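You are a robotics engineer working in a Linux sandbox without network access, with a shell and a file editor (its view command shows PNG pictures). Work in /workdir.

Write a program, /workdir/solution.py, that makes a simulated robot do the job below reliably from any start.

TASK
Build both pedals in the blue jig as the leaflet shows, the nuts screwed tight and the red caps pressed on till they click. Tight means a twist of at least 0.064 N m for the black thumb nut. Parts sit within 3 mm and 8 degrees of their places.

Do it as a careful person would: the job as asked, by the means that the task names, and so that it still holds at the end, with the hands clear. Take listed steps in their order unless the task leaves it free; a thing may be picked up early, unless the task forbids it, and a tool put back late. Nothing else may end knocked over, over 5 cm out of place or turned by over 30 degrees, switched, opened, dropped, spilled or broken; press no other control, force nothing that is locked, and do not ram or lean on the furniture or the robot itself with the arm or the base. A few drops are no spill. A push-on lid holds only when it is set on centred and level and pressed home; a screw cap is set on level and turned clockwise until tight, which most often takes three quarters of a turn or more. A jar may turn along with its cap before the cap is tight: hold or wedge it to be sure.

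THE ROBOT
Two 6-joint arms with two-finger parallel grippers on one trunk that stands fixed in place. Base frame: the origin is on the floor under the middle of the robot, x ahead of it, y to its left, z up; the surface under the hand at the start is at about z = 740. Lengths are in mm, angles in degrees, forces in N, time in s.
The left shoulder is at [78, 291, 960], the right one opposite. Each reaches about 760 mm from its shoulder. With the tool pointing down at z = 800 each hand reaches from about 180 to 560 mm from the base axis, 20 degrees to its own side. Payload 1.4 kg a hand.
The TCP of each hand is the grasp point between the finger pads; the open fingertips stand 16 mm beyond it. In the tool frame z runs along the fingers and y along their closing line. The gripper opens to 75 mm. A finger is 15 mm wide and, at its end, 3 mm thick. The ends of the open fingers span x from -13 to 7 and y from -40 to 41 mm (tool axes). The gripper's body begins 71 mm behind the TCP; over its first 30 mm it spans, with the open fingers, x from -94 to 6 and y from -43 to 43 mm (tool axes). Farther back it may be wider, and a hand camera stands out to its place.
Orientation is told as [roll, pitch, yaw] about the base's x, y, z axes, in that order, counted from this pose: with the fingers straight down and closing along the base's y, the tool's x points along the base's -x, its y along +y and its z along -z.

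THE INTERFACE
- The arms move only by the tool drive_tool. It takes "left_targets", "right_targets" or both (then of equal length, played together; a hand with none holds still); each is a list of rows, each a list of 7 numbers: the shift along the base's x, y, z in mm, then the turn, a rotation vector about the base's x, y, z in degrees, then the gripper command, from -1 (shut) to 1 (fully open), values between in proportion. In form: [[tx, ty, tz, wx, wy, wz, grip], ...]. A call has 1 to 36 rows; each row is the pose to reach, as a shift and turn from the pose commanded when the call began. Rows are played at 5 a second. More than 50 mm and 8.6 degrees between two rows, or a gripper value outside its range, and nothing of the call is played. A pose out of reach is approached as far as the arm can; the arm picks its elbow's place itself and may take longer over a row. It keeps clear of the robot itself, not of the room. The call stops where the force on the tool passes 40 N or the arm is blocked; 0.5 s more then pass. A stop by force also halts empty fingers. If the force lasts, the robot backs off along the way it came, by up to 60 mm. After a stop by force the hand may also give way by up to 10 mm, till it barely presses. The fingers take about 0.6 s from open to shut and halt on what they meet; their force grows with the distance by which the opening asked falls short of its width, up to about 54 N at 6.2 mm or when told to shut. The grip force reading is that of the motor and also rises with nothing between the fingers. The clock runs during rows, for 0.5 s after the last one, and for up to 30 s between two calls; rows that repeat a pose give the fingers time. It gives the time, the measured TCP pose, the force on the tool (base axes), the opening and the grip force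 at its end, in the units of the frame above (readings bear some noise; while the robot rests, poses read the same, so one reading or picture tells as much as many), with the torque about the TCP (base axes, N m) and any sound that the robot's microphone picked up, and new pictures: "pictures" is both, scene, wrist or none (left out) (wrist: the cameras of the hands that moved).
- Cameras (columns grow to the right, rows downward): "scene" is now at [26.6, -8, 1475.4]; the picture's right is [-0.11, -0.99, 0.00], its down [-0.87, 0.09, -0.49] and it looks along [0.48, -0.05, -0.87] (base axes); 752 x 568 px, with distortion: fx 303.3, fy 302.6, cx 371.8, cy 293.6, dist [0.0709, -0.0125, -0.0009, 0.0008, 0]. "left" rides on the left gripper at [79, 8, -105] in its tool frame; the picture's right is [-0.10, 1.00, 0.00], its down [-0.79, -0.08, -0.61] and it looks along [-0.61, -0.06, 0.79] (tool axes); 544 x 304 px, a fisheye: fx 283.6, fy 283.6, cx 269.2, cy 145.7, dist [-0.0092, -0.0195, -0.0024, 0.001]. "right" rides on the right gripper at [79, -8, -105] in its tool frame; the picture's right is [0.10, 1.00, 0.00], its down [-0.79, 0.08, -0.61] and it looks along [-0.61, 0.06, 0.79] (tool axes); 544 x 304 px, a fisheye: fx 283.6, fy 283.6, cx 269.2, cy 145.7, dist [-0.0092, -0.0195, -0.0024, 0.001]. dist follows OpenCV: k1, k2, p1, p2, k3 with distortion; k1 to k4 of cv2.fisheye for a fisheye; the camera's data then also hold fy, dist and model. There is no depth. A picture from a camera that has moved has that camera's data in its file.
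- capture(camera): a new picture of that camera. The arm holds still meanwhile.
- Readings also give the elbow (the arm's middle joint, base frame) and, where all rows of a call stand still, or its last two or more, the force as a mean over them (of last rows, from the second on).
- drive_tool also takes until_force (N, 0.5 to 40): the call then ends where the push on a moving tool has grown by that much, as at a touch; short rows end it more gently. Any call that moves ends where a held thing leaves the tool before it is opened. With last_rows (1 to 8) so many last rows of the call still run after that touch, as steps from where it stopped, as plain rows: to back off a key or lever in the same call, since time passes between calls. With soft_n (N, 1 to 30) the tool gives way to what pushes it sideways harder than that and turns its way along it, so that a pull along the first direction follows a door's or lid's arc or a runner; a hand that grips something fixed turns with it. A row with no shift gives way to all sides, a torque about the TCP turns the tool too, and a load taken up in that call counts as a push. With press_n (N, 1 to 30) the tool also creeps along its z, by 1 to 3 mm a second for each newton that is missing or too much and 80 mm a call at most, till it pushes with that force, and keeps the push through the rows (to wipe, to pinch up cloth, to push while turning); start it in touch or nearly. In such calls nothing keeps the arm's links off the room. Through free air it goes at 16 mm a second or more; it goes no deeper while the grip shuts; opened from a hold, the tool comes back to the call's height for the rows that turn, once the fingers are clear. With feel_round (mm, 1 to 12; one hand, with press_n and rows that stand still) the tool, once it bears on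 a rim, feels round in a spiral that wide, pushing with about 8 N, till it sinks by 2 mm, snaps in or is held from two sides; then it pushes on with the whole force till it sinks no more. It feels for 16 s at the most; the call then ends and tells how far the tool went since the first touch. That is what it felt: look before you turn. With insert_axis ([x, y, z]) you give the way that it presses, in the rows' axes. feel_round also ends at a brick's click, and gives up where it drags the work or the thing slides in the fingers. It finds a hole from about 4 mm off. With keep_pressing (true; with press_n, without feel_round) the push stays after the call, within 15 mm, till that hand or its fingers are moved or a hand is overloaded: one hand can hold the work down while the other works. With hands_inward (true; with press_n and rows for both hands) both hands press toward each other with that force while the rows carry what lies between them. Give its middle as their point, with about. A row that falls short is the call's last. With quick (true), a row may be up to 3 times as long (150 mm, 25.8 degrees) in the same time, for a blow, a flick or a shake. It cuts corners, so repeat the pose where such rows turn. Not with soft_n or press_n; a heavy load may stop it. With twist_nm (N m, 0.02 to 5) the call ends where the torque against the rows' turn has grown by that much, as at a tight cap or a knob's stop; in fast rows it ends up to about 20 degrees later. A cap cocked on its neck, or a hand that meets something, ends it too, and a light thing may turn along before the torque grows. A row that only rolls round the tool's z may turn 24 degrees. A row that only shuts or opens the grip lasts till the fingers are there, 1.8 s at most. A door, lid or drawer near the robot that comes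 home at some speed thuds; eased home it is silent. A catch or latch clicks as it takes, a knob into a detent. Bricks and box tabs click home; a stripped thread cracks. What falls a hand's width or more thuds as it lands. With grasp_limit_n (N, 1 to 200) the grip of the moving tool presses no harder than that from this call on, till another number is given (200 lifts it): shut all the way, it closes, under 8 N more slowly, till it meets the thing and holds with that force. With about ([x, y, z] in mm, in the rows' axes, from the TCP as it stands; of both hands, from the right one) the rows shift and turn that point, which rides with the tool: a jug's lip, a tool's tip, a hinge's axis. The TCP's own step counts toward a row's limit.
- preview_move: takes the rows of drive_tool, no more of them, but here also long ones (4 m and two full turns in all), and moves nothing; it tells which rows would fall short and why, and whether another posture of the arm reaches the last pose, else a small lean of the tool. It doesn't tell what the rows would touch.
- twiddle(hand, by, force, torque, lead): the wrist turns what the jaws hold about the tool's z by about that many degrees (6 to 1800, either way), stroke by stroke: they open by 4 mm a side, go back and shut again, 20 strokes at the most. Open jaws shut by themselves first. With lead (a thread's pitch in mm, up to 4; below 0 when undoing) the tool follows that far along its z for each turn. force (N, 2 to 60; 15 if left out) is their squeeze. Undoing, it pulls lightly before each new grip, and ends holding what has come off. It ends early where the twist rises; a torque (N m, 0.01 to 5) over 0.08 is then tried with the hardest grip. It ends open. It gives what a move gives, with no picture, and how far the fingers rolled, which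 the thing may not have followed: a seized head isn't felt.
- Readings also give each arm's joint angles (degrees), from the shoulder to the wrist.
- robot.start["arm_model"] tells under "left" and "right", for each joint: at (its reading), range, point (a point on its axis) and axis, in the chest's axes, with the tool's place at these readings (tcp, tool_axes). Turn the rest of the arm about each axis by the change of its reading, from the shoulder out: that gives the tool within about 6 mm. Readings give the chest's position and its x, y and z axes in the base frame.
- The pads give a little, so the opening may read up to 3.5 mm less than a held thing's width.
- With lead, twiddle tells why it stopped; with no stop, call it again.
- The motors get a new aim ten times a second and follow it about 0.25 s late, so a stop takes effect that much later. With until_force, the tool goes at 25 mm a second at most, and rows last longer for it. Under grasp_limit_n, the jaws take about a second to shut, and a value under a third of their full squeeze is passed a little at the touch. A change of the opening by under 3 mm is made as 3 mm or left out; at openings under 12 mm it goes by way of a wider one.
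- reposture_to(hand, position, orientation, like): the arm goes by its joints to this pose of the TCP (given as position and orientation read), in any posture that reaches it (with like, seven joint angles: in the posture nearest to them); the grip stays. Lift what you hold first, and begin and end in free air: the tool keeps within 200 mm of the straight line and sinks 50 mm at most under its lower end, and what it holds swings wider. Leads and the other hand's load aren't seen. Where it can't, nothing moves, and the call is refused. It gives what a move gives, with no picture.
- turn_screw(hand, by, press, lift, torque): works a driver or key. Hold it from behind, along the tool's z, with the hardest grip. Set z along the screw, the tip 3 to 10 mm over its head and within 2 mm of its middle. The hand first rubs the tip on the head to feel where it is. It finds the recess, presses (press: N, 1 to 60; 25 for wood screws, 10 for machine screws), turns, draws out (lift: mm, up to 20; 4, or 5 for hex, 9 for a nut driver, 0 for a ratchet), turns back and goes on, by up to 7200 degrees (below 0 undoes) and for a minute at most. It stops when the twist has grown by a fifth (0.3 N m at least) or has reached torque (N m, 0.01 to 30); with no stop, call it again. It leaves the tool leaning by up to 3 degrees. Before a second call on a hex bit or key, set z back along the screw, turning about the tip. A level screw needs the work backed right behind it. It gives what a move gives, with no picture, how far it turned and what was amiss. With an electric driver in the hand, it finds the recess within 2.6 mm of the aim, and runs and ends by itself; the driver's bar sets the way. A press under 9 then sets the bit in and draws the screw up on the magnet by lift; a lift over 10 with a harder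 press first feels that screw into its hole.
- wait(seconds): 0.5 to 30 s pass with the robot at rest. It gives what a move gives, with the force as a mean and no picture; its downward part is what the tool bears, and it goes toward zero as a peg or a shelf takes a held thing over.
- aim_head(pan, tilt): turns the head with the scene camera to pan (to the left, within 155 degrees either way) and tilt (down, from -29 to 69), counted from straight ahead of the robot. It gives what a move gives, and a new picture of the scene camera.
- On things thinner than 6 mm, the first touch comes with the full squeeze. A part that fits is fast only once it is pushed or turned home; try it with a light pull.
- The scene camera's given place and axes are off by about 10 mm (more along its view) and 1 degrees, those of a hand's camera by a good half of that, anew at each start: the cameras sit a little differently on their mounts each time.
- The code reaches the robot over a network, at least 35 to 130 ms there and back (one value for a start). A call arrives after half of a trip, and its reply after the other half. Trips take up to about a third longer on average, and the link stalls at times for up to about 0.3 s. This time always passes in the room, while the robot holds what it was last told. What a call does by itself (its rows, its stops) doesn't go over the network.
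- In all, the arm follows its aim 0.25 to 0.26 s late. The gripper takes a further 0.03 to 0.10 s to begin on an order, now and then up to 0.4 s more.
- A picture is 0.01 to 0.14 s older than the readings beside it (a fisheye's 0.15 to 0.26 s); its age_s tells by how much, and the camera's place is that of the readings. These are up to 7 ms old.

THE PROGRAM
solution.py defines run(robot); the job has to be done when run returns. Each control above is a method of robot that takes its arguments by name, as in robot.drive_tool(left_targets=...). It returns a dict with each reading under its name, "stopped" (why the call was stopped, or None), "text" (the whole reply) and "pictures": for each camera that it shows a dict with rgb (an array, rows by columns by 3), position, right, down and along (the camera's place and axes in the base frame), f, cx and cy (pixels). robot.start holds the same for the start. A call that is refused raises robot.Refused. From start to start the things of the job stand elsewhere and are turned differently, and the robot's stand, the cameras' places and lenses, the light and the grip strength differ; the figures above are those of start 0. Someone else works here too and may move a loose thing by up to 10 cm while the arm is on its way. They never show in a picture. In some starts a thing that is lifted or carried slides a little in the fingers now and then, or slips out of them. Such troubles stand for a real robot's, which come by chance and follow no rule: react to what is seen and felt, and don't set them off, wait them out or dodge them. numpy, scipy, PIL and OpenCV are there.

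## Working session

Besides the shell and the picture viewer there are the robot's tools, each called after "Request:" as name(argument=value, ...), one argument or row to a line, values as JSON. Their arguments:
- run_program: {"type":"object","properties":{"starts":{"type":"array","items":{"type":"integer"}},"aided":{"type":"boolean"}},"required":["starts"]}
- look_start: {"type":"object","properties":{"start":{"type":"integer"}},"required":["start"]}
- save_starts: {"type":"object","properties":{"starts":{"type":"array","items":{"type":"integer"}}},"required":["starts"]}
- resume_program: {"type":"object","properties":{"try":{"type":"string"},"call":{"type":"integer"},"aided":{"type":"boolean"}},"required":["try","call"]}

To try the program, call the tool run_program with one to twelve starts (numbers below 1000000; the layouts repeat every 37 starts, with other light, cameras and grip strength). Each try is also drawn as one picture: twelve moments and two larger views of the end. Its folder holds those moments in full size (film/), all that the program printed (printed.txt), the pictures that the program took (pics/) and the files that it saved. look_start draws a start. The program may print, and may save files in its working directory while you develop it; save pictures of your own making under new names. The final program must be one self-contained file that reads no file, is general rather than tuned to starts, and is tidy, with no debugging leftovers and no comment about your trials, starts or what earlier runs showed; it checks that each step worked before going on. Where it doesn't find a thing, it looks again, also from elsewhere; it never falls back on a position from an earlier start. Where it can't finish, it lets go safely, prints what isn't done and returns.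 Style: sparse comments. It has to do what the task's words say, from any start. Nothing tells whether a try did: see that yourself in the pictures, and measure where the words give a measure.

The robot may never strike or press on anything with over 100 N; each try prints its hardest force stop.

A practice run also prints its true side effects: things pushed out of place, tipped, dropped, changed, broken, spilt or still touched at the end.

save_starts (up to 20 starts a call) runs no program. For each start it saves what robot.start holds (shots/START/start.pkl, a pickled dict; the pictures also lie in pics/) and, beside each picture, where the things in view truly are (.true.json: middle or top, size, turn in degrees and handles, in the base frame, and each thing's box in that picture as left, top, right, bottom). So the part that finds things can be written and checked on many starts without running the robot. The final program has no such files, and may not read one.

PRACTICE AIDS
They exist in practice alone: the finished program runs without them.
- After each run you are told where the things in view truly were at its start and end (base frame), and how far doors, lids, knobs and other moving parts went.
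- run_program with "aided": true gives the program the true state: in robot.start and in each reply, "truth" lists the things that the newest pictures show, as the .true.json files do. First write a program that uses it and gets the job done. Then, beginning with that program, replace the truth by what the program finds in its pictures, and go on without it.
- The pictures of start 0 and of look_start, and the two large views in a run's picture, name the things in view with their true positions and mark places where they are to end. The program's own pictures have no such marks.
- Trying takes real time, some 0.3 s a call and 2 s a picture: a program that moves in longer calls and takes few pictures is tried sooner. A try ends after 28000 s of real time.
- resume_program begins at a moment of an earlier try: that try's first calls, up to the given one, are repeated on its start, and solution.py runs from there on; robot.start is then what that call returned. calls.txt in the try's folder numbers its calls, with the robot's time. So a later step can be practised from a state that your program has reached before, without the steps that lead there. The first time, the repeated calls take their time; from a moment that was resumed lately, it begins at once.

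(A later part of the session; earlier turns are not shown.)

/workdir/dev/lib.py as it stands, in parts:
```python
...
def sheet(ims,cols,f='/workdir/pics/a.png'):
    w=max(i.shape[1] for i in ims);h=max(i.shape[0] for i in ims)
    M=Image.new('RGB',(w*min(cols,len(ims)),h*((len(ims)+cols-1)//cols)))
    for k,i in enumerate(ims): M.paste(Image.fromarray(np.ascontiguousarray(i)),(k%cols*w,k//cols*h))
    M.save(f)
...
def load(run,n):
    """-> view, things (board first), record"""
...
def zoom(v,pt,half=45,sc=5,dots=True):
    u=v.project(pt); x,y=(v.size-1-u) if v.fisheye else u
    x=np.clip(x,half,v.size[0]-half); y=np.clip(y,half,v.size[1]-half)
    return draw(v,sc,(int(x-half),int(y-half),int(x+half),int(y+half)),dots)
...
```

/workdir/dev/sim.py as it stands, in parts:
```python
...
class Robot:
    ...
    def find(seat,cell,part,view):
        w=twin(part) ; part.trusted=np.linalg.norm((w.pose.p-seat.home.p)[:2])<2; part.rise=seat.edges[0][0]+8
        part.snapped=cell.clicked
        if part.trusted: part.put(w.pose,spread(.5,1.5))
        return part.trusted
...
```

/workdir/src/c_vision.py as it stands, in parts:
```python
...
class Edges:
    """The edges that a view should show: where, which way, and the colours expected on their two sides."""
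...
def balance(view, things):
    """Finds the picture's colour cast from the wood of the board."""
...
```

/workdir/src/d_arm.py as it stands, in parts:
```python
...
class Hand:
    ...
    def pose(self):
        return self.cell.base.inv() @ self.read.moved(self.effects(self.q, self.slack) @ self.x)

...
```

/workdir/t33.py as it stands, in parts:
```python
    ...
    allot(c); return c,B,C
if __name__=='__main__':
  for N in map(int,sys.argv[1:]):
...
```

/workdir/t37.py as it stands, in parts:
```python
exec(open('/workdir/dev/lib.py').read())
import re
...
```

```bash
cd /workdir && sed -n '196,262p' runs/027_start113/log.txt | cut -c1-165 | grep -v "^    miss "; echo ...; sed -n '350,385p' runs/027_start113/log.txt | cut -c1-165 | grep -v "^    miss "
```

```text
  shut gap 19.4 F[-5.9 -0.7 2.1] lag[0.2 0.4 -0.7]
  #74 c208 l 430 0.81 e[-0.6 -0.5 -1.6][0.1 0.2 0.2] | body 358 0.38 d[-0.1 0.4 0.1][0.3 -0.1 0.5]
set down body [70.0 34.6 12.9] [-0.5 -0.9 0.0] (c208 t404 r471)
  #75 c210 l 1044 0.81 e[0.1 -0.7 0.2][-0.0 -0.3 0.1] | body 356 0.43 d[0.5 -0.1 -0.5][-0.6 -0.4 -0.4]
  #76 c212 l 1021 0.81 e[0.0 0.8 0.0][0.0 -0.2 0.2] | body 332 0.44 d[0.1 0.0 -0.1][0.1 0.1 0.1]
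  down [0.2 0.9 -0.6][-0.0 0.1 0.1] gap 19.4 F[-3.4 1.8 3.1] lag[0.0 0.4 2.0]
  #77 c218 l 973 0.90 e[0.4 0.2 -0.1][-0.0 -0.1 0.0]
  hunt body [('0.32', '[43.0 8.0]'), ('0.03', '[343.0 302.0]')]
  #78 c220 l 521 0.92 e[-0.4 0.5 0.0][0.1 0.1 0.1]
  inspect body [51.5 2.9 10.0] -> [69.1 34.6 12.9] [-0.5 -0.9 0.0] merit 0.69 (0.49 0.62 0.09) lead 0.15
route body r(60,40)(150,-50) g[0.0 41.0] d0 to[55.0 -70.0] > l(-30,35)(0,35) g[0.0 71.0] d0 to[149.8 64.0] 9.5  (c220 t435 r505)
pick body [69.1 34.6 12.9] r(60,40)(150,-50) g[0.0 41.0] d0 to[55.0 -70.0] (c220 t435 r505)
  #79 c223 r 1000 0.74 e[-1.0 0.5 -0.4][-0.1 0.1 0.2] | body 404 0.55 d[-0.1 -0.2 -0.2][-0.4 -0.2 0.2]
  #80 c225 r 816 0.67 e[0.1 0.1 0.0][-0.1 0.1 -0.0] | body 310 0.54 d[0.1 0.4 0.0][0.1 -0.1 0.1]
  shut gap 19.4 F[0.3 0.0 1.3] lag[0.5 0.3 -0.2]
  #81 c228 r 786 0.73 e[-0.2 -0.7 -1.5][-0.1 0.2 -0.0] | body 301 0.52 d[0.1 -0.2 -0.4][0.3 0.0 0.2]
set down body [55.0 -70.0 0.0] [0.0 0.0 1.0] (c228 t455 r525)
  #82 c231 r 1302 0.92 e[0.6 -2.1 -1.3][0.1 0.1 -0.3] | body 300 0.69 d[-0.4 0.2 0.4][-0.3 -0.1 0.1]
  #83 c233 r 1292 0.93 e[0.2 -0.1 0.1][0.0 0.0 -0.0] | body 299 0.70 d[0.0 -0.0 0.0][0.0 0.0 0.0]
  down [1.0 -0.6 -0.0][-0.1 -0.4 -0.2] gap 19.4 F[-0.6 -2.6 2.2] lag[0.9 -0.9 2.3]
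  #84 c240 r 631 0.80 e[0.4 -0.2 -0.1][-0.0 -0.1 -0.0]
  hunt body [('0.27', '[171.0 306.0]'), ('0.25', '[101.0 -38.0]'), ('0.03', '[359.0 74.0]')]
  #85 c242 r 600 0.90 e[0.2 -1.5 0.1][0.0 0.1 -0.2]
  inspect body [55.8 -70.6 10.0] -> [54.4 -62.3 2.1] [0.0 -0.0 1.0] merit -0.06 (0.27 0.14 0.21) lead 0.08
  #86 c245 l 610 0.86 e[-0.5 0.6 -0.1][-0.0 0.1 0.3]
  inspect body [171.0 306.0 10.0] -> [179.6 266.6 99.9] [-0.4 -0.0 -0.9] merit 0.02 (0.18 0.06 0.10) lead 0.52
  #87 c247 l 621 0.93 e[-0.7 -1.4 0.1][0.1 -0.0 -0.2]
  inspect body [101.0 -38.0 10.0] -> [53.3 -67.2 0.2] [0.0 0.0 1.0] merit 0.63 (0.61 0.28 0.08) lead 0.83
route body l(-30,35)(0,35) g[0.0 71.0] d0 to[149.8 64.0] 2.0  (c247 t500 r569)
pick body [53.3 -67.2 0.2] l(-30,35)(0,35) g[0.0 71.0] d0 to[149.8 64.0] (c247 t500 r569)
  #88 c249 l 976 0.89 e[1.1 1.1 -0.0][-0.0 0.0 0.1] | body 343 0.67 d[0.9 -0.3 0.2][-0.5 -0.8 -0.1]
  #89 c251 l 961 0.88 e[0.6 0.0 1.0][-0.0 -0.1 0.0] | body 418 0.60 d[-0.6 0.1 0.7][2.0 3.6 0.1]
  #90 c253 l 931 0.87 e[0.3 -0.1 0.4][-0.0 -0.1 -0.0] | body 402 0.58 d[0.1 0.0 1.2][2.8 4.4 -0.1]
  #91 c255 l 1007 0.89 e[0.2 -0.5 0.5][-0.1 -0.1 -0.1] | body 430 0.56 d[0.2 -0.2 0.8][1.8 2.9 -0.1]
  shut gap 0.0 F[0.3 0.1 0.0] lag[0.4 -0.2 -1.4]
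  raised: the fingers did not get the body
TROUBLE the fingers did not get the body (c258 t517 r588)
  #92 c261 l 830 0.90 e[-0.6 -0.3 -0.2][0.0 0.1 -0.2]
  hunt body [('0.23', '[99.0 -112.0]')]
  #93 c263 l 550 0.90 e[-0.1 0.3 0.1][0.2 0.0 0.2]
  inspect body [60.4 -71.6 10.0] -> [53.2 -66.8 0.2] [0.0 -0.0 1.0] merit 0.56 (0.58 0.18 0.06) lead 0.67
route body l(-75,35)(-45,35) g[0.0 71.0] d0 to[149.8 64.0] 2.4  (c263 t527 r598)
pick body [53.2 -66.8 0.2] l(-75,35)(-45,35) g[0.0 71.0] d0 to[149.8 64.0] (c263 t527 r598)
  #94 c265 l 980 0.92 e[-0.2 -0.4 -0.3][-0.0 -0.0 0.0] | body 318 0.65 d[0.4 -1.0 -0.2][-0.5 -0.3 -0.4]
  #95 c267 l 1123 0.91 e[-0.0 0.2 0.1][0.0 -0.0 0.2] | body 421 0.57 d[-0.1 0.6 0.1][0.3 0.0 0.1]
  shut gap 25.5 F[2.6 0.1 0.6] lag[-1.1 -0.5 -1.4]
  #96 c270 l 1029 0.92 e[0.0 0.2 -1.0][-0.0 0.0 0.0] | body 404 0.22 d[0.3 -0.2 -0.2][-2.6 0.3 -4.1]
  #97 c274 l 903 0.93 e[-0.1 0.1 -0.4][-0.0 0.1 -0.0] | body 397 0.23 d[0.4 0.3 -0.5][-0.3 0.2 -0.1] | spindle 2 1.00 d[0.0 -0.0 0.0][-0.0 0.1 0.0]
  #98 c276 l 868 0.92 e[0.1 -0.1 0.2][0.0 -0.0 0.1] | body 396 0.23 d[-0.1 0.0 0.0][-0.1 -0.3 -0.2] | spindle 2 1.00 d[-0.0 -0.0 -0.0][0.1 -0.1 0.0]
  #99 c278 l 882 0.93 e[0.1 -0.1 0.0][-0.0 -0.0 -0.1] | body 396 0.22 d[0.1 -0.0 -0.1][0.1 0.0 0.1] | spindle 1 1.00 d[-0.0 -0.0 -0.0][0.0 -0.0 0.0]
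  edge 96 at 86.8 [-1.4 0.4] gap 25.5 F[5.0 -1.8 -1.2] lag[-1.1 0.7 -3.2]
  edge 89 at 80.1 [-1.4 0.4] gap 25.5 F[3.5 -0.8 -0.1] lag[-1.1 0.9 -2.9]
  #100 c283 l 965 0.95 e[-0.0 0.8 0.1][-0.0 -0.0 0.2] | body 388 0.23 d[-0.1 0.0 0.1][0.0 0.1 0.1] | spindle 7 0.57 d[-0.0 0.0 -0.0][-0.2 -0.2 0.0]
  #101 c285 l 968 0.95 e[0.2 0.3 1.1][-0.1 -0.2 -0.0] | body 397 0.24 d[-0.2 -0.3 0.3][0.4 0.1 0.2]
...
set down body [50.0 0.0 0.0] [0.0 0.0 1.0] (c381 t694 r917)
  #144 c383 l 997 0.94 e[0.1 0.2 -0.2][0.0 0.0 0.0] | body 386 0.23 d[0.5 0.4 -0.2][-0.5 0.4 -0.2]
  #145 c385 l 998 0.93 e[-0.1 -0.0 0.3][-0.0 -0.1 -0.0] | body 379 0.23 d[-0.3 0.7 0.2][-0.9 -0.3 -0.6]
  down [1.9 -1.7 0.2][-0.1 -0.4 0.2] gap 25.5 F[1.6 -0.8 3.4] lag[1.6 -1.2 2.7]
  #146 c391 l 758 0.86 e[0.4 0.3 -0.2][0.1 0.0 0.0]
  hunt body [('0.26', '[113.0 8.0]')]
  #147 c393 l 860 0.95 e[0.3 0.6 0.3][0.0 -0.0 0.1]
  inspect body [51.6 -1.6 10.0] -> [49.9 0.2 0.2] [-0.0 0.0 1.0] merit 0.52 (0.64 0.09 0.09) lead 0.74
route body l(-43,45)(-60,45) g[0.0 71.0] d0 to[149.8 64.0] 3.8  (c393 t716 r943)
pick body [49.9 0.2 0.2] l(-43,45)(-60,45) g[0.0 71.0] d0 to[149.8 64.0] (c393 t716 r943)
  #148 c395 l 882 0.91 e[-0.0 -0.3 0.2][-0.0 0.0 -0.1] | body 215 0.67 d[0.1 -0.4 -0.1][-0.2 -0.1 -0.4]
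  #149 c397 l 842 0.94 e[-0.2 -0.3 0.1][-0.1 -0.0 -0.1] | body 253 0.58 d[-0.0 -0.2 -0.2][0.1 0.3 -0.1]
  shut gap 25.5 F[2.4 -0.6 0.0] lag[0.3 -0.2 0.1]
  #150 c400 l 810 0.94 e[-0.3 0.2 -0.6][0.0 0.1 0.0] | body 258 0.63 d[-1.0 -0.4 0.3][0.2 -0.8 -0.1]
  #151 c403 l 638 0.89 e[0.0 -0.0 -0.8][-0.0 0.1 0.1] | body 253 0.69 d[0.6 -0.0 -0.5][-0.0 0.6 -0.1] | spindle 0 0.00 d[-0.0 -0.0 0.0][0.1 -0.1 -0.0]
  #152 c405 l 635 0.88 e[0.1 -0.2 0.2][-0.0 -0.0 0.1] | body 247 0.67 d[-0.1 -0.0 0.1][0.0 -0.1 -0.0] | spindle 0 0.00 d[0.0 0.0 0.0][0.0 0.0 0.0]
  edge 96 at 90.3 [-0.1 0.5] gap 25.5 F[-3.8 0.2 -2.6] lag[0.0 0.2 0.3]
  edge 89 at 83.2 [-1.1 0.6] gap 25.5 F[1.2 0.0 -0.5] lag[-0.9 0.3 0.1]
  #153 c410 l 772 0.94 e[-0.2 -0.2 -0.1][-0.0 -0.0 0.0] | body 250 0.64 d[0.1 0.0 -0.3][-0.0 0.1 -0.1] | spindle 2 1.00 d[-0.0 0.0 -0.0][-0.0 -0.0 0.0]
  edge 10 at 6.3 [0.7 -0.1] gap 25.5 F[0.7 0.0 1.3] lag[0.5 -0.2 2.3]
  work in 0 1.8 gap 25.5 F[-0.5 0.0 -0.4] lag[-0.8 -0.4 0.8]
  edge 7 at 1.8 [0.8 -0.9] gap 25.5 F[-0.5 0.0 -0.4] lag[-0.8 -0.4 0.8]
  lowered [0.3 -1.2 0.3] gap 25.5 F[-3.5 0.1 0.1] lag[0.2 -0.9 1.7]
  #154 c416 l 732 0.92 e[-0.1 0.6 0.2][-0.1 0.1 0.1]
  in seat body [0.0 -0.1 0.2] 0.67 237 True
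== checkpoint (c417 t757 r991) {'drive_tool': 576, 'aim_head': 4, 'capture': 224}
route body l(-65,45)(-45,45) g[0.0 71.0] d0 to[149.8 -64.0] 4.0  (c417 t757 r991)
pick body [-71.6 -248.8 -11.5] l(-65,45)(-45,45) g[0.0 71.0] d0 to[149.8 -64.0] (c417 t757 r991)
  #155 c419 l 459 0.96 e[-1.5 -0.9 -0.0][-0.0 0.1 -0.3] | body 245 0.75 d[0.1 -0.7 -0.2][-0.5 -0.1 -0.5]
  #156 c421 l 633 0.96 e[0.9 1.1 -0.2][0.1 -0.1 0.2] | body 352 0.66 d[-0.2 -0.2 -0.2][0.1 0.1 -0.2]
```

```bash
cd /workdir && export OMP_NUM_THREADS=1 && cat > t38.py <<'E'
exec(open('/workdir/dev/lib.py').read())
def pic(run,n,pt=None,half=100,sc=2):
    v,T,r=load(run,n); balance(v,T)
    e=Edges(v,T+v.riders); v.edges=e; v.miss,w=e.find(v,2); v.weight=np.clip((w-.08)/.35,0,1)
    if pt is None: pt=v.pose@np.array([0,0,10.])
    return zoom(v,np.array(pt,float),half,sc)
if __name__=='__main__':
    half=int(sys.argv[1]); ims=[]; run=None
    for a in sys.argv[2:]:
        if 'start' in a: run=a
        else: ims.append(pic(run,int(a),None,half,200/half))
    sheet(ims,4)
E
python3 t38.py 130 027_start113 88 89 91 95 96 99 101 145 027_start136 11 16 263 264
```

```text
(no output)
```

View /workdir/pics/a.png

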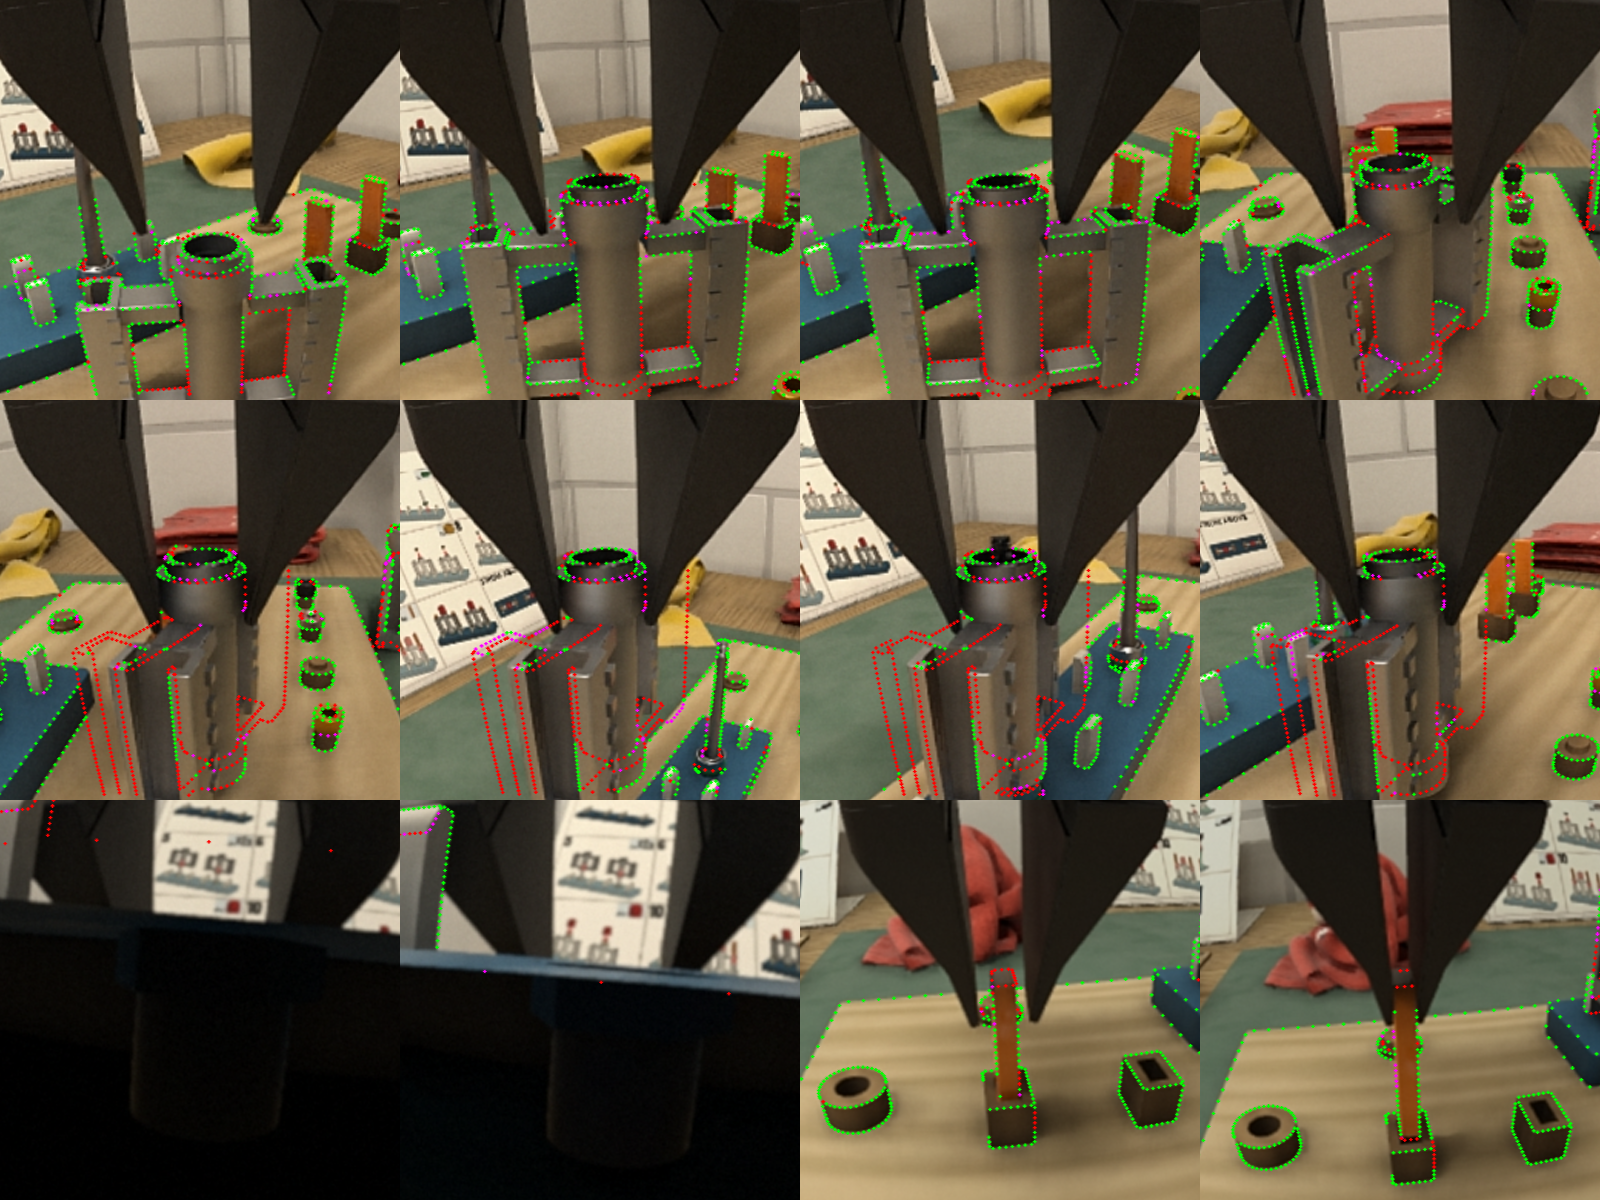

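```bash
cd /workdir; ls src; wc -l src/*; cat mk.sh; cat src/d_arm.py
```

```text
a_geometry.py
b_model.py
c_vision.py
d_arm.py
e_plan.py
f_cell.py
g_find.py
h_work.py
i_steps.py
z_run.py
   243 src/a_geometry.py
   134 src/b_model.py
   381 src/c_vision.py
   252 src/d_arm.py
   260 src/e_plan.py
   106 src/f_cell.py
   294 src/g_find.py
   222 src/h_work.py
   342 src/i_steps.py
    47 src/z_run.py
  2281 total
#!/bin/bash
# mk.sh [dev|final] [main file] [state file]
cd /workdir
if [ "$1" = final ]; then cat src/[a-z]_*.py | grep -v '#DEV' > solution.py
else cat src/[a-y]_*.py dev/hooks.py ${2:-src/z_run.py} > solution.py
 if [ -n "$3" ]; then python3 -c "import zlib,base64,sys; print('STATE=%r'%base64.b64encode(zlib.compress(open('$3','rb').read())))" >> solution.py; else echo "STATE=None" >> solution.py; fi
fi
python3 -m py_compile solution.py && wc -l solution.py


DOWN = np.diag([-1.0, 1.0, -1.0])
FULL_GAP = 75.0
SPARE = 4.5  # room between an open finger and the part


class Trouble(Exception):
    """A step did not work."""
    def __init__(self, text): super().__init__(text); say('  raised:', text) #DEV


def attitude(heading, tilt):
    """Tool axes for fingers that point down, tilted toward the heading; the camera trails behind."""
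    return turn(Z, heading) @ turn(Y, -tilt) @ DOWN


def spin(axis, angles, v):
    c, s = np.cos(angles)[:, None], np.sin(angles)[:, None]
    return v * c + np.cross(axis, v) * s + (v @ axis)[..., None] * axis * (1 - c)


def sweep(axis, a, b):
    return np.arctan2(np.cross(a, b) @ axis, (a * b).sum(-1) - (a @ axis) * (b @ axis))


def camera_pose(picture):
    return Pose(picture['position'], square(np.array([picture['right'], picture['down'], picture['along']]).T))


class Arm:
    """Kinematics in the base frame; joint angles are in radians."""

    def __init__(self, model, chest):
        moving = [k for k, (low, high) in enumerate(model['range']) if high > low]
        self.at, self.range = np.radians(model['at'])[moving], np.radians(model['range'])[moving]
        self.points, self.axes = chest @ np.array(model['point'])[moving], unit(np.array(model['axis'])[moving]) @ chest.R.T
        self.tool = chest @ Pose(model['tcp'], square(np.array(model['tool_axes']).T))
        self.wrist = self.points[5] + self.axes[5] * ((self.points[4] - self.points[5]) @ self.axes[5])

    def forward(self, q):
        link, points, axes = Pose(), [], []
        for point, axis, change in zip(self.points, self.axes, q - self.at):
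            points.append(link @ point)
            axes.append(link.R @ axis)
            link = link @ Pose().turned(rot(axis * change), point)
        return link @ self.tool, np.array(points), np.array(axes)

    def inverse(self, p, R):
        """Joint angles for many poses at once, and for each joint the degrees left to its limit."""
        a, P = self.axes, self.points
        G = R @ self.tool.R.T
        wrist = p + G @ (self.wrist - self.tool.p) - P[0]
        d0 = sweep(a[0], self.wrist - P[0], wrist)
        roll, side = spin(a[0], -d0, G @ a[5]), spin(a[0], -d0, G @ a[4])
        u, v = a[1] @ a[5], a[1] @ np.cross(a[4], a[5])
        d4 = np.arcsin(np.clip(roll @ a[1] * np.sign(v) / np.hypot(u, v), -1, 1)) - np.arctan(u / v)
        pitch = sweep(a[1], spin(a[4], d4, a[5]), roll)
        d5 = sweep(a[5], a[4], spin(a[4], -d4, spin(a[1], -pitch, side)))
        span = P[0] + spin(a[0], -d0, wrist) - spin(a[1], pitch, self.wrist - P[3]) - P[1]
        upper, fore = P[2] - P[1], P[3] - P[2]
        lengths = np.linalg.norm(upper) * np.linalg.norm(fore)
        bend = np.arccos(np.clip(((span * span).sum(1) - upper @ upper - fore @ fore) / (2 * lengths), -1, 1))
        bent = sweep(a[1], upper, fore)
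        d2 = np.sign(bent) * bend - bent
        d1 = sweep(a[1], upper + spin(a[1], d2, fore), span)
        q = wrap(self.at + np.c_[d0, d1, d2, pitch - d1 - d2, d4, d5] - self.range.mean(1), 2 * np.pi) + self.range.mean(1)
        room = np.degrees(np.minimum(q - self.range[:, 0], self.range[:, 1] - q))
        room[:, 2] = np.minimum(room[:, 2], np.degrees(bend) - 16)
        room[:, 0] = np.minimum(room[:, 0], (np.hypot(wrist[:, 0], wrist[:, 1]) - 90) / 3)
        return q, room

    def joints(self, pose):
        return self.inverse(pose.p[None], pose.R[None])[0][0]


class Hand:
    """One arm. A Kalman filter, fed by pictures, tells how the true pose differs from the one that the motors read."""

    SPREADS = np.r_[np.radians([1.2, 1.2, 1.2, 2, 2, 2, 0, 0.08, 0.12, 0.5, 0.5, 0, 0, 0, 0, 0.3, 0.3, 0, 0.08]),
                    10, 10, 6, np.radians([0.5, 0.5, 1.3, 0.12, 0.12, 0.2, 0.35, 0.3, 0.25])]
    BACKLASH = np.radians(0.15)
    STIFFNESS = np.array([450, 420, 250, 45, 45, 45]) * 1000.0  # N mm per radian

    def __init__(self, cell, side):
        self.cell, self.robot, self.side = cell, cell.robot, side
        start = self.robot.start
        self.arm = Arm(start['arm_model'][side], Pose(start['chest position'], square(np.array(start['chest axes']).T)))
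        self.x, self.P = np.zeros(len(self.SPREADS)), np.diag(self.SPREADS ** 2)
        self.x[18] = self.BACKLASH
        self.q, self.slack, self.parked = None, 0.0, False
        self.load, self.width = None, 0.0
        self.hear(start)
        self.sent, self.opening = self.read, FULL_GAP
        self.lens = self.mount = self.read.inv() @ camera_pose(start['pictures'][side])
        self.shapes = {}

    def hear(self, reply):
        roll, pitch, yaw = reply[self.side + '_orientation']
        self.gap, self.force = reply[self.side + '_finger_gap'], np.array(reply[self.side + '_contact_force'])
        self.cell.clicked |= any(sound in str(reply.get('heard')) for sound in ('snap', 'click'))
        self.note(Pose(reply[self.side + '_position'], turn(Z, yaw) @ turn(Y, pitch) @ turn(X, roll) @ DOWN))

    def note(self, read):
        q = self.arm.joints(read)
        if self.q is not None:
            self.slack = float(np.clip(self.slack + (q - self.q)[0] / max(self.x[18], self.BACKLASH / 3), -1, 1))
            keep = np.ones(len(self.x))
            keep[-6:] = 0.9 * np.exp(-np.abs(q - self.q) / np.radians(12))
            self.x, self.P = self.x * keep, self.P * np.outer(keep, keep) + np.diag((1 - keep ** 2) * self.SPREADS ** 2)
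        self.read, self.q = read, q

    def effects(self, q, slack):
        """How joint offsets, sag, backlash, the board's place and free play each move the tool."""
        tool, points, axes = self.arm.forward(q)
        J = np.vstack([np.cross(axes, tool.p - points).T, axes.T])
        masses = [((points[1] + points[2]) / 2, 12, 2), ((points[2] + points[3]) / 2, 10, 3), (points[3], 4, 3),
                  (points[5], 4, 5), ((points[5] + tool.p) / 2, 6, 6)]
        torque = sum(weight / 1000 * (np.cross(at - points, -Z) * axes).sum(1) * (np.arange(6) < carriers)
                     for at, weight, carriers in masses)
        return np.hstack([J, J * (torque - (0, 9, 4.5, 0.3, 0, 0)), J * np.tanh(torque / 0.1), -J[:, :1] * slack,
                          lever(tool.p - self.cell.base.p), J])

    @property
    def pose(self):
        return self.cell.base.inv() @ self.read.moved(self.effects(self.q, self.slack) @ self.x)

    @property
    def frame(self):
        """The board's pose as this arm finds it."""
        return self.cell.base.moved(-self.x[19:25])

    @property
    def lag(self):
        return (self.read.p - self.sent.p) @ self.cell.base.R

    def doubt(self):
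        H = both(self.cell.base.R.T) @ self.effects(self.q, self.slack)
        return H, H @ self.P @ H.T + spread(0.25, 0.08)

    def learn(self, pose, cov):
        H, S = self.doubt()
        K = self.P @ H.T @ np.linalg.inv(S)
        self.x = self.x + K @ pose.minus(self.pose)
        self.P = self.P - K @ (S - cov) @ K.T
        self.P = (self.P + self.P.T) / 2

    def aims(self, poses, loose):
        """The readings at which the hand truly has these poses; if loose, the base motor stands in the middle of its play."""
        slack, error, aims = self.slack, self.effects(self.q, self.slack) @ self.x, []
        link = self.q[0] - slack * self.x[18]
        for pose in poses:
            true = self.cell.base @ pose
            for k in range(3):
                q = self.arm.joints(true.moved(-error))
                if k == 1:
                    change = q[0] - slack * self.x[18] - link
                    link += change
                    slack = 0.0 if loose else np.sign(change) if abs(change) > np.radians(0.03) else 0.6 * slack
                error = self.effects(q, slack) @ self.x
            aims.append(true.moved(-error))
        return aims

    def pressing(self, pose, force):
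        """The pose to ask for so that the soft arm, held up at this pose, presses straight down with that force."""
        tool, points, axes = self.arm.forward(self.arm.joints(self.cell.base @ pose))
        J = both(self.cell.base.R.T) @ np.vstack([np.cross(axes, tool.p - points).T, axes.T])
        return pose.moved(-force * J @ (J[2] / self.STIFFNESS))

    def drive(self, poses, gap=None, pace=25.0, trim=0.0, dwell=1, loose=False, **options):
        """Goes through these true poses, `pace` mm a row. `trim` is the share of the arm's lag that is made up for."""
        self.opening = self.opening if gap is None else gap
        self.parked = False
        origin = self.sent.moved(trim * self.read.minus(self.sent))
        rows, last = [], origin
        for aim in self.aims(poses, loose) or [origin]:
            step = aim.minus(last)
            count = int(max(np.linalg.norm(step[:3]) / pace, np.degrees(np.linalg.norm(step[3:])) / 8.4)) + 1
            rows += [last.moved(step * (k + 1) / count) for k in range(count)]
            last = aim
        rows += [last] * dwell
        grip = float(np.clip(2 * self.opening / FULL_GAP - 1, -1, 1))
        for k in range(0, len(rows), 36):
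            steps = [row.minus(origin) for row in rows[k:k + 36]]
            targets = [[*map(float, np.r_[step[:3], np.degrees(step[3:])]), grip] for step in steps]
            reply = self.robot.drive_tool(**{self.side + '_targets': targets}, **options)
            self.hear(reply)
            origin = rows[k:k + 36][-1]
            self.sent = self.read if reply['stopped'] else origin
            if reply['stopped']:
                say('  STOP', reply['stopped'][:150]) #DEV
                break
        if self.load is not None:
            self.check_hold(reply)
        return reply

    def check_hold(self, reply):
        if reply['stopped']:
            self.hear(self.robot.wait(seconds=1))
        if self.gap < 0.65 * self.width:
            part = self.release()
            part.trusted = False
            raise Trouble('the %s slipped out of the fingers' % part.kind)

    def release(self):
        part, self.load = self.load, None
        part.solids = SHAPES[part.kind]
        part.put(where(part), spread(1.5, 3))
        self.drive([], self.width + 2 * SPARE + 1, dwell=3)
        return part

    def reach(self, p, R, margin=6):
        """For poses in the board's frame: joint angles, and a cost that is endless out of reach."""
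        q, room = self.arm.inverse(self.frame @ p, self.frame.R @ R)
        return q, np.where(room.min(1) > margin, np.maximum(0, 1 - room / 28) ** 2 @ (3, 3, 9, 3, 3, 3), np.inf)

    def reaches(self, pose, margin=6):
        return np.isfinite(self.reach(pose.p[None], pose.R[None], margin)[1][0])

    def shape(self, gap):
        gap = round(gap)
        if gap not in self.shapes:
            self.shapes[gap] = Bulk(hand_solids(gap, self.lens))
        return self.shapes[gap]

    def body(self):
        body = Thing('hand', hand_solids(self.gap, self.lens))
        body.hand, body.trusted = self, False
        return body

    def fingers(self):
        fingers = Thing('fingers', finger_solids(self.gap))
        fingers.hand, fingers.trusted = self, False
        return fingers

    def view(self):
        picture = self.robot.capture(camera=self.side)['pictures'][self.side]
        view = View(picture, self.pose, self.mount, self.doubt()[1], self)
        view.riders = [self.fingers()]
        return view

    def calibrate(self, picture):
        """Finds where the camera truly sits from the outline of the open fingers."""
        view = View(picture, Pose(), self.mount, None, self)
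        fingers = self.fingers()
        fingers.cov, fingers.trusted = spread(5, 0.35), True
        backdrop = Thing('backdrop', [box((-3000, 3000), (-3000, 3000), (60, 70), OTHER, False)])
        search(view, [fingers, backdrop], fingers, bright=True)
        found = fit([view], [fingers], [fingers], reaches=(5, 3, 2, 2), start=[Pose()], noise=0.4)
        if found > 0.5:
            self.mount = fingers.pose.inv() @ self.mount
        return found
```

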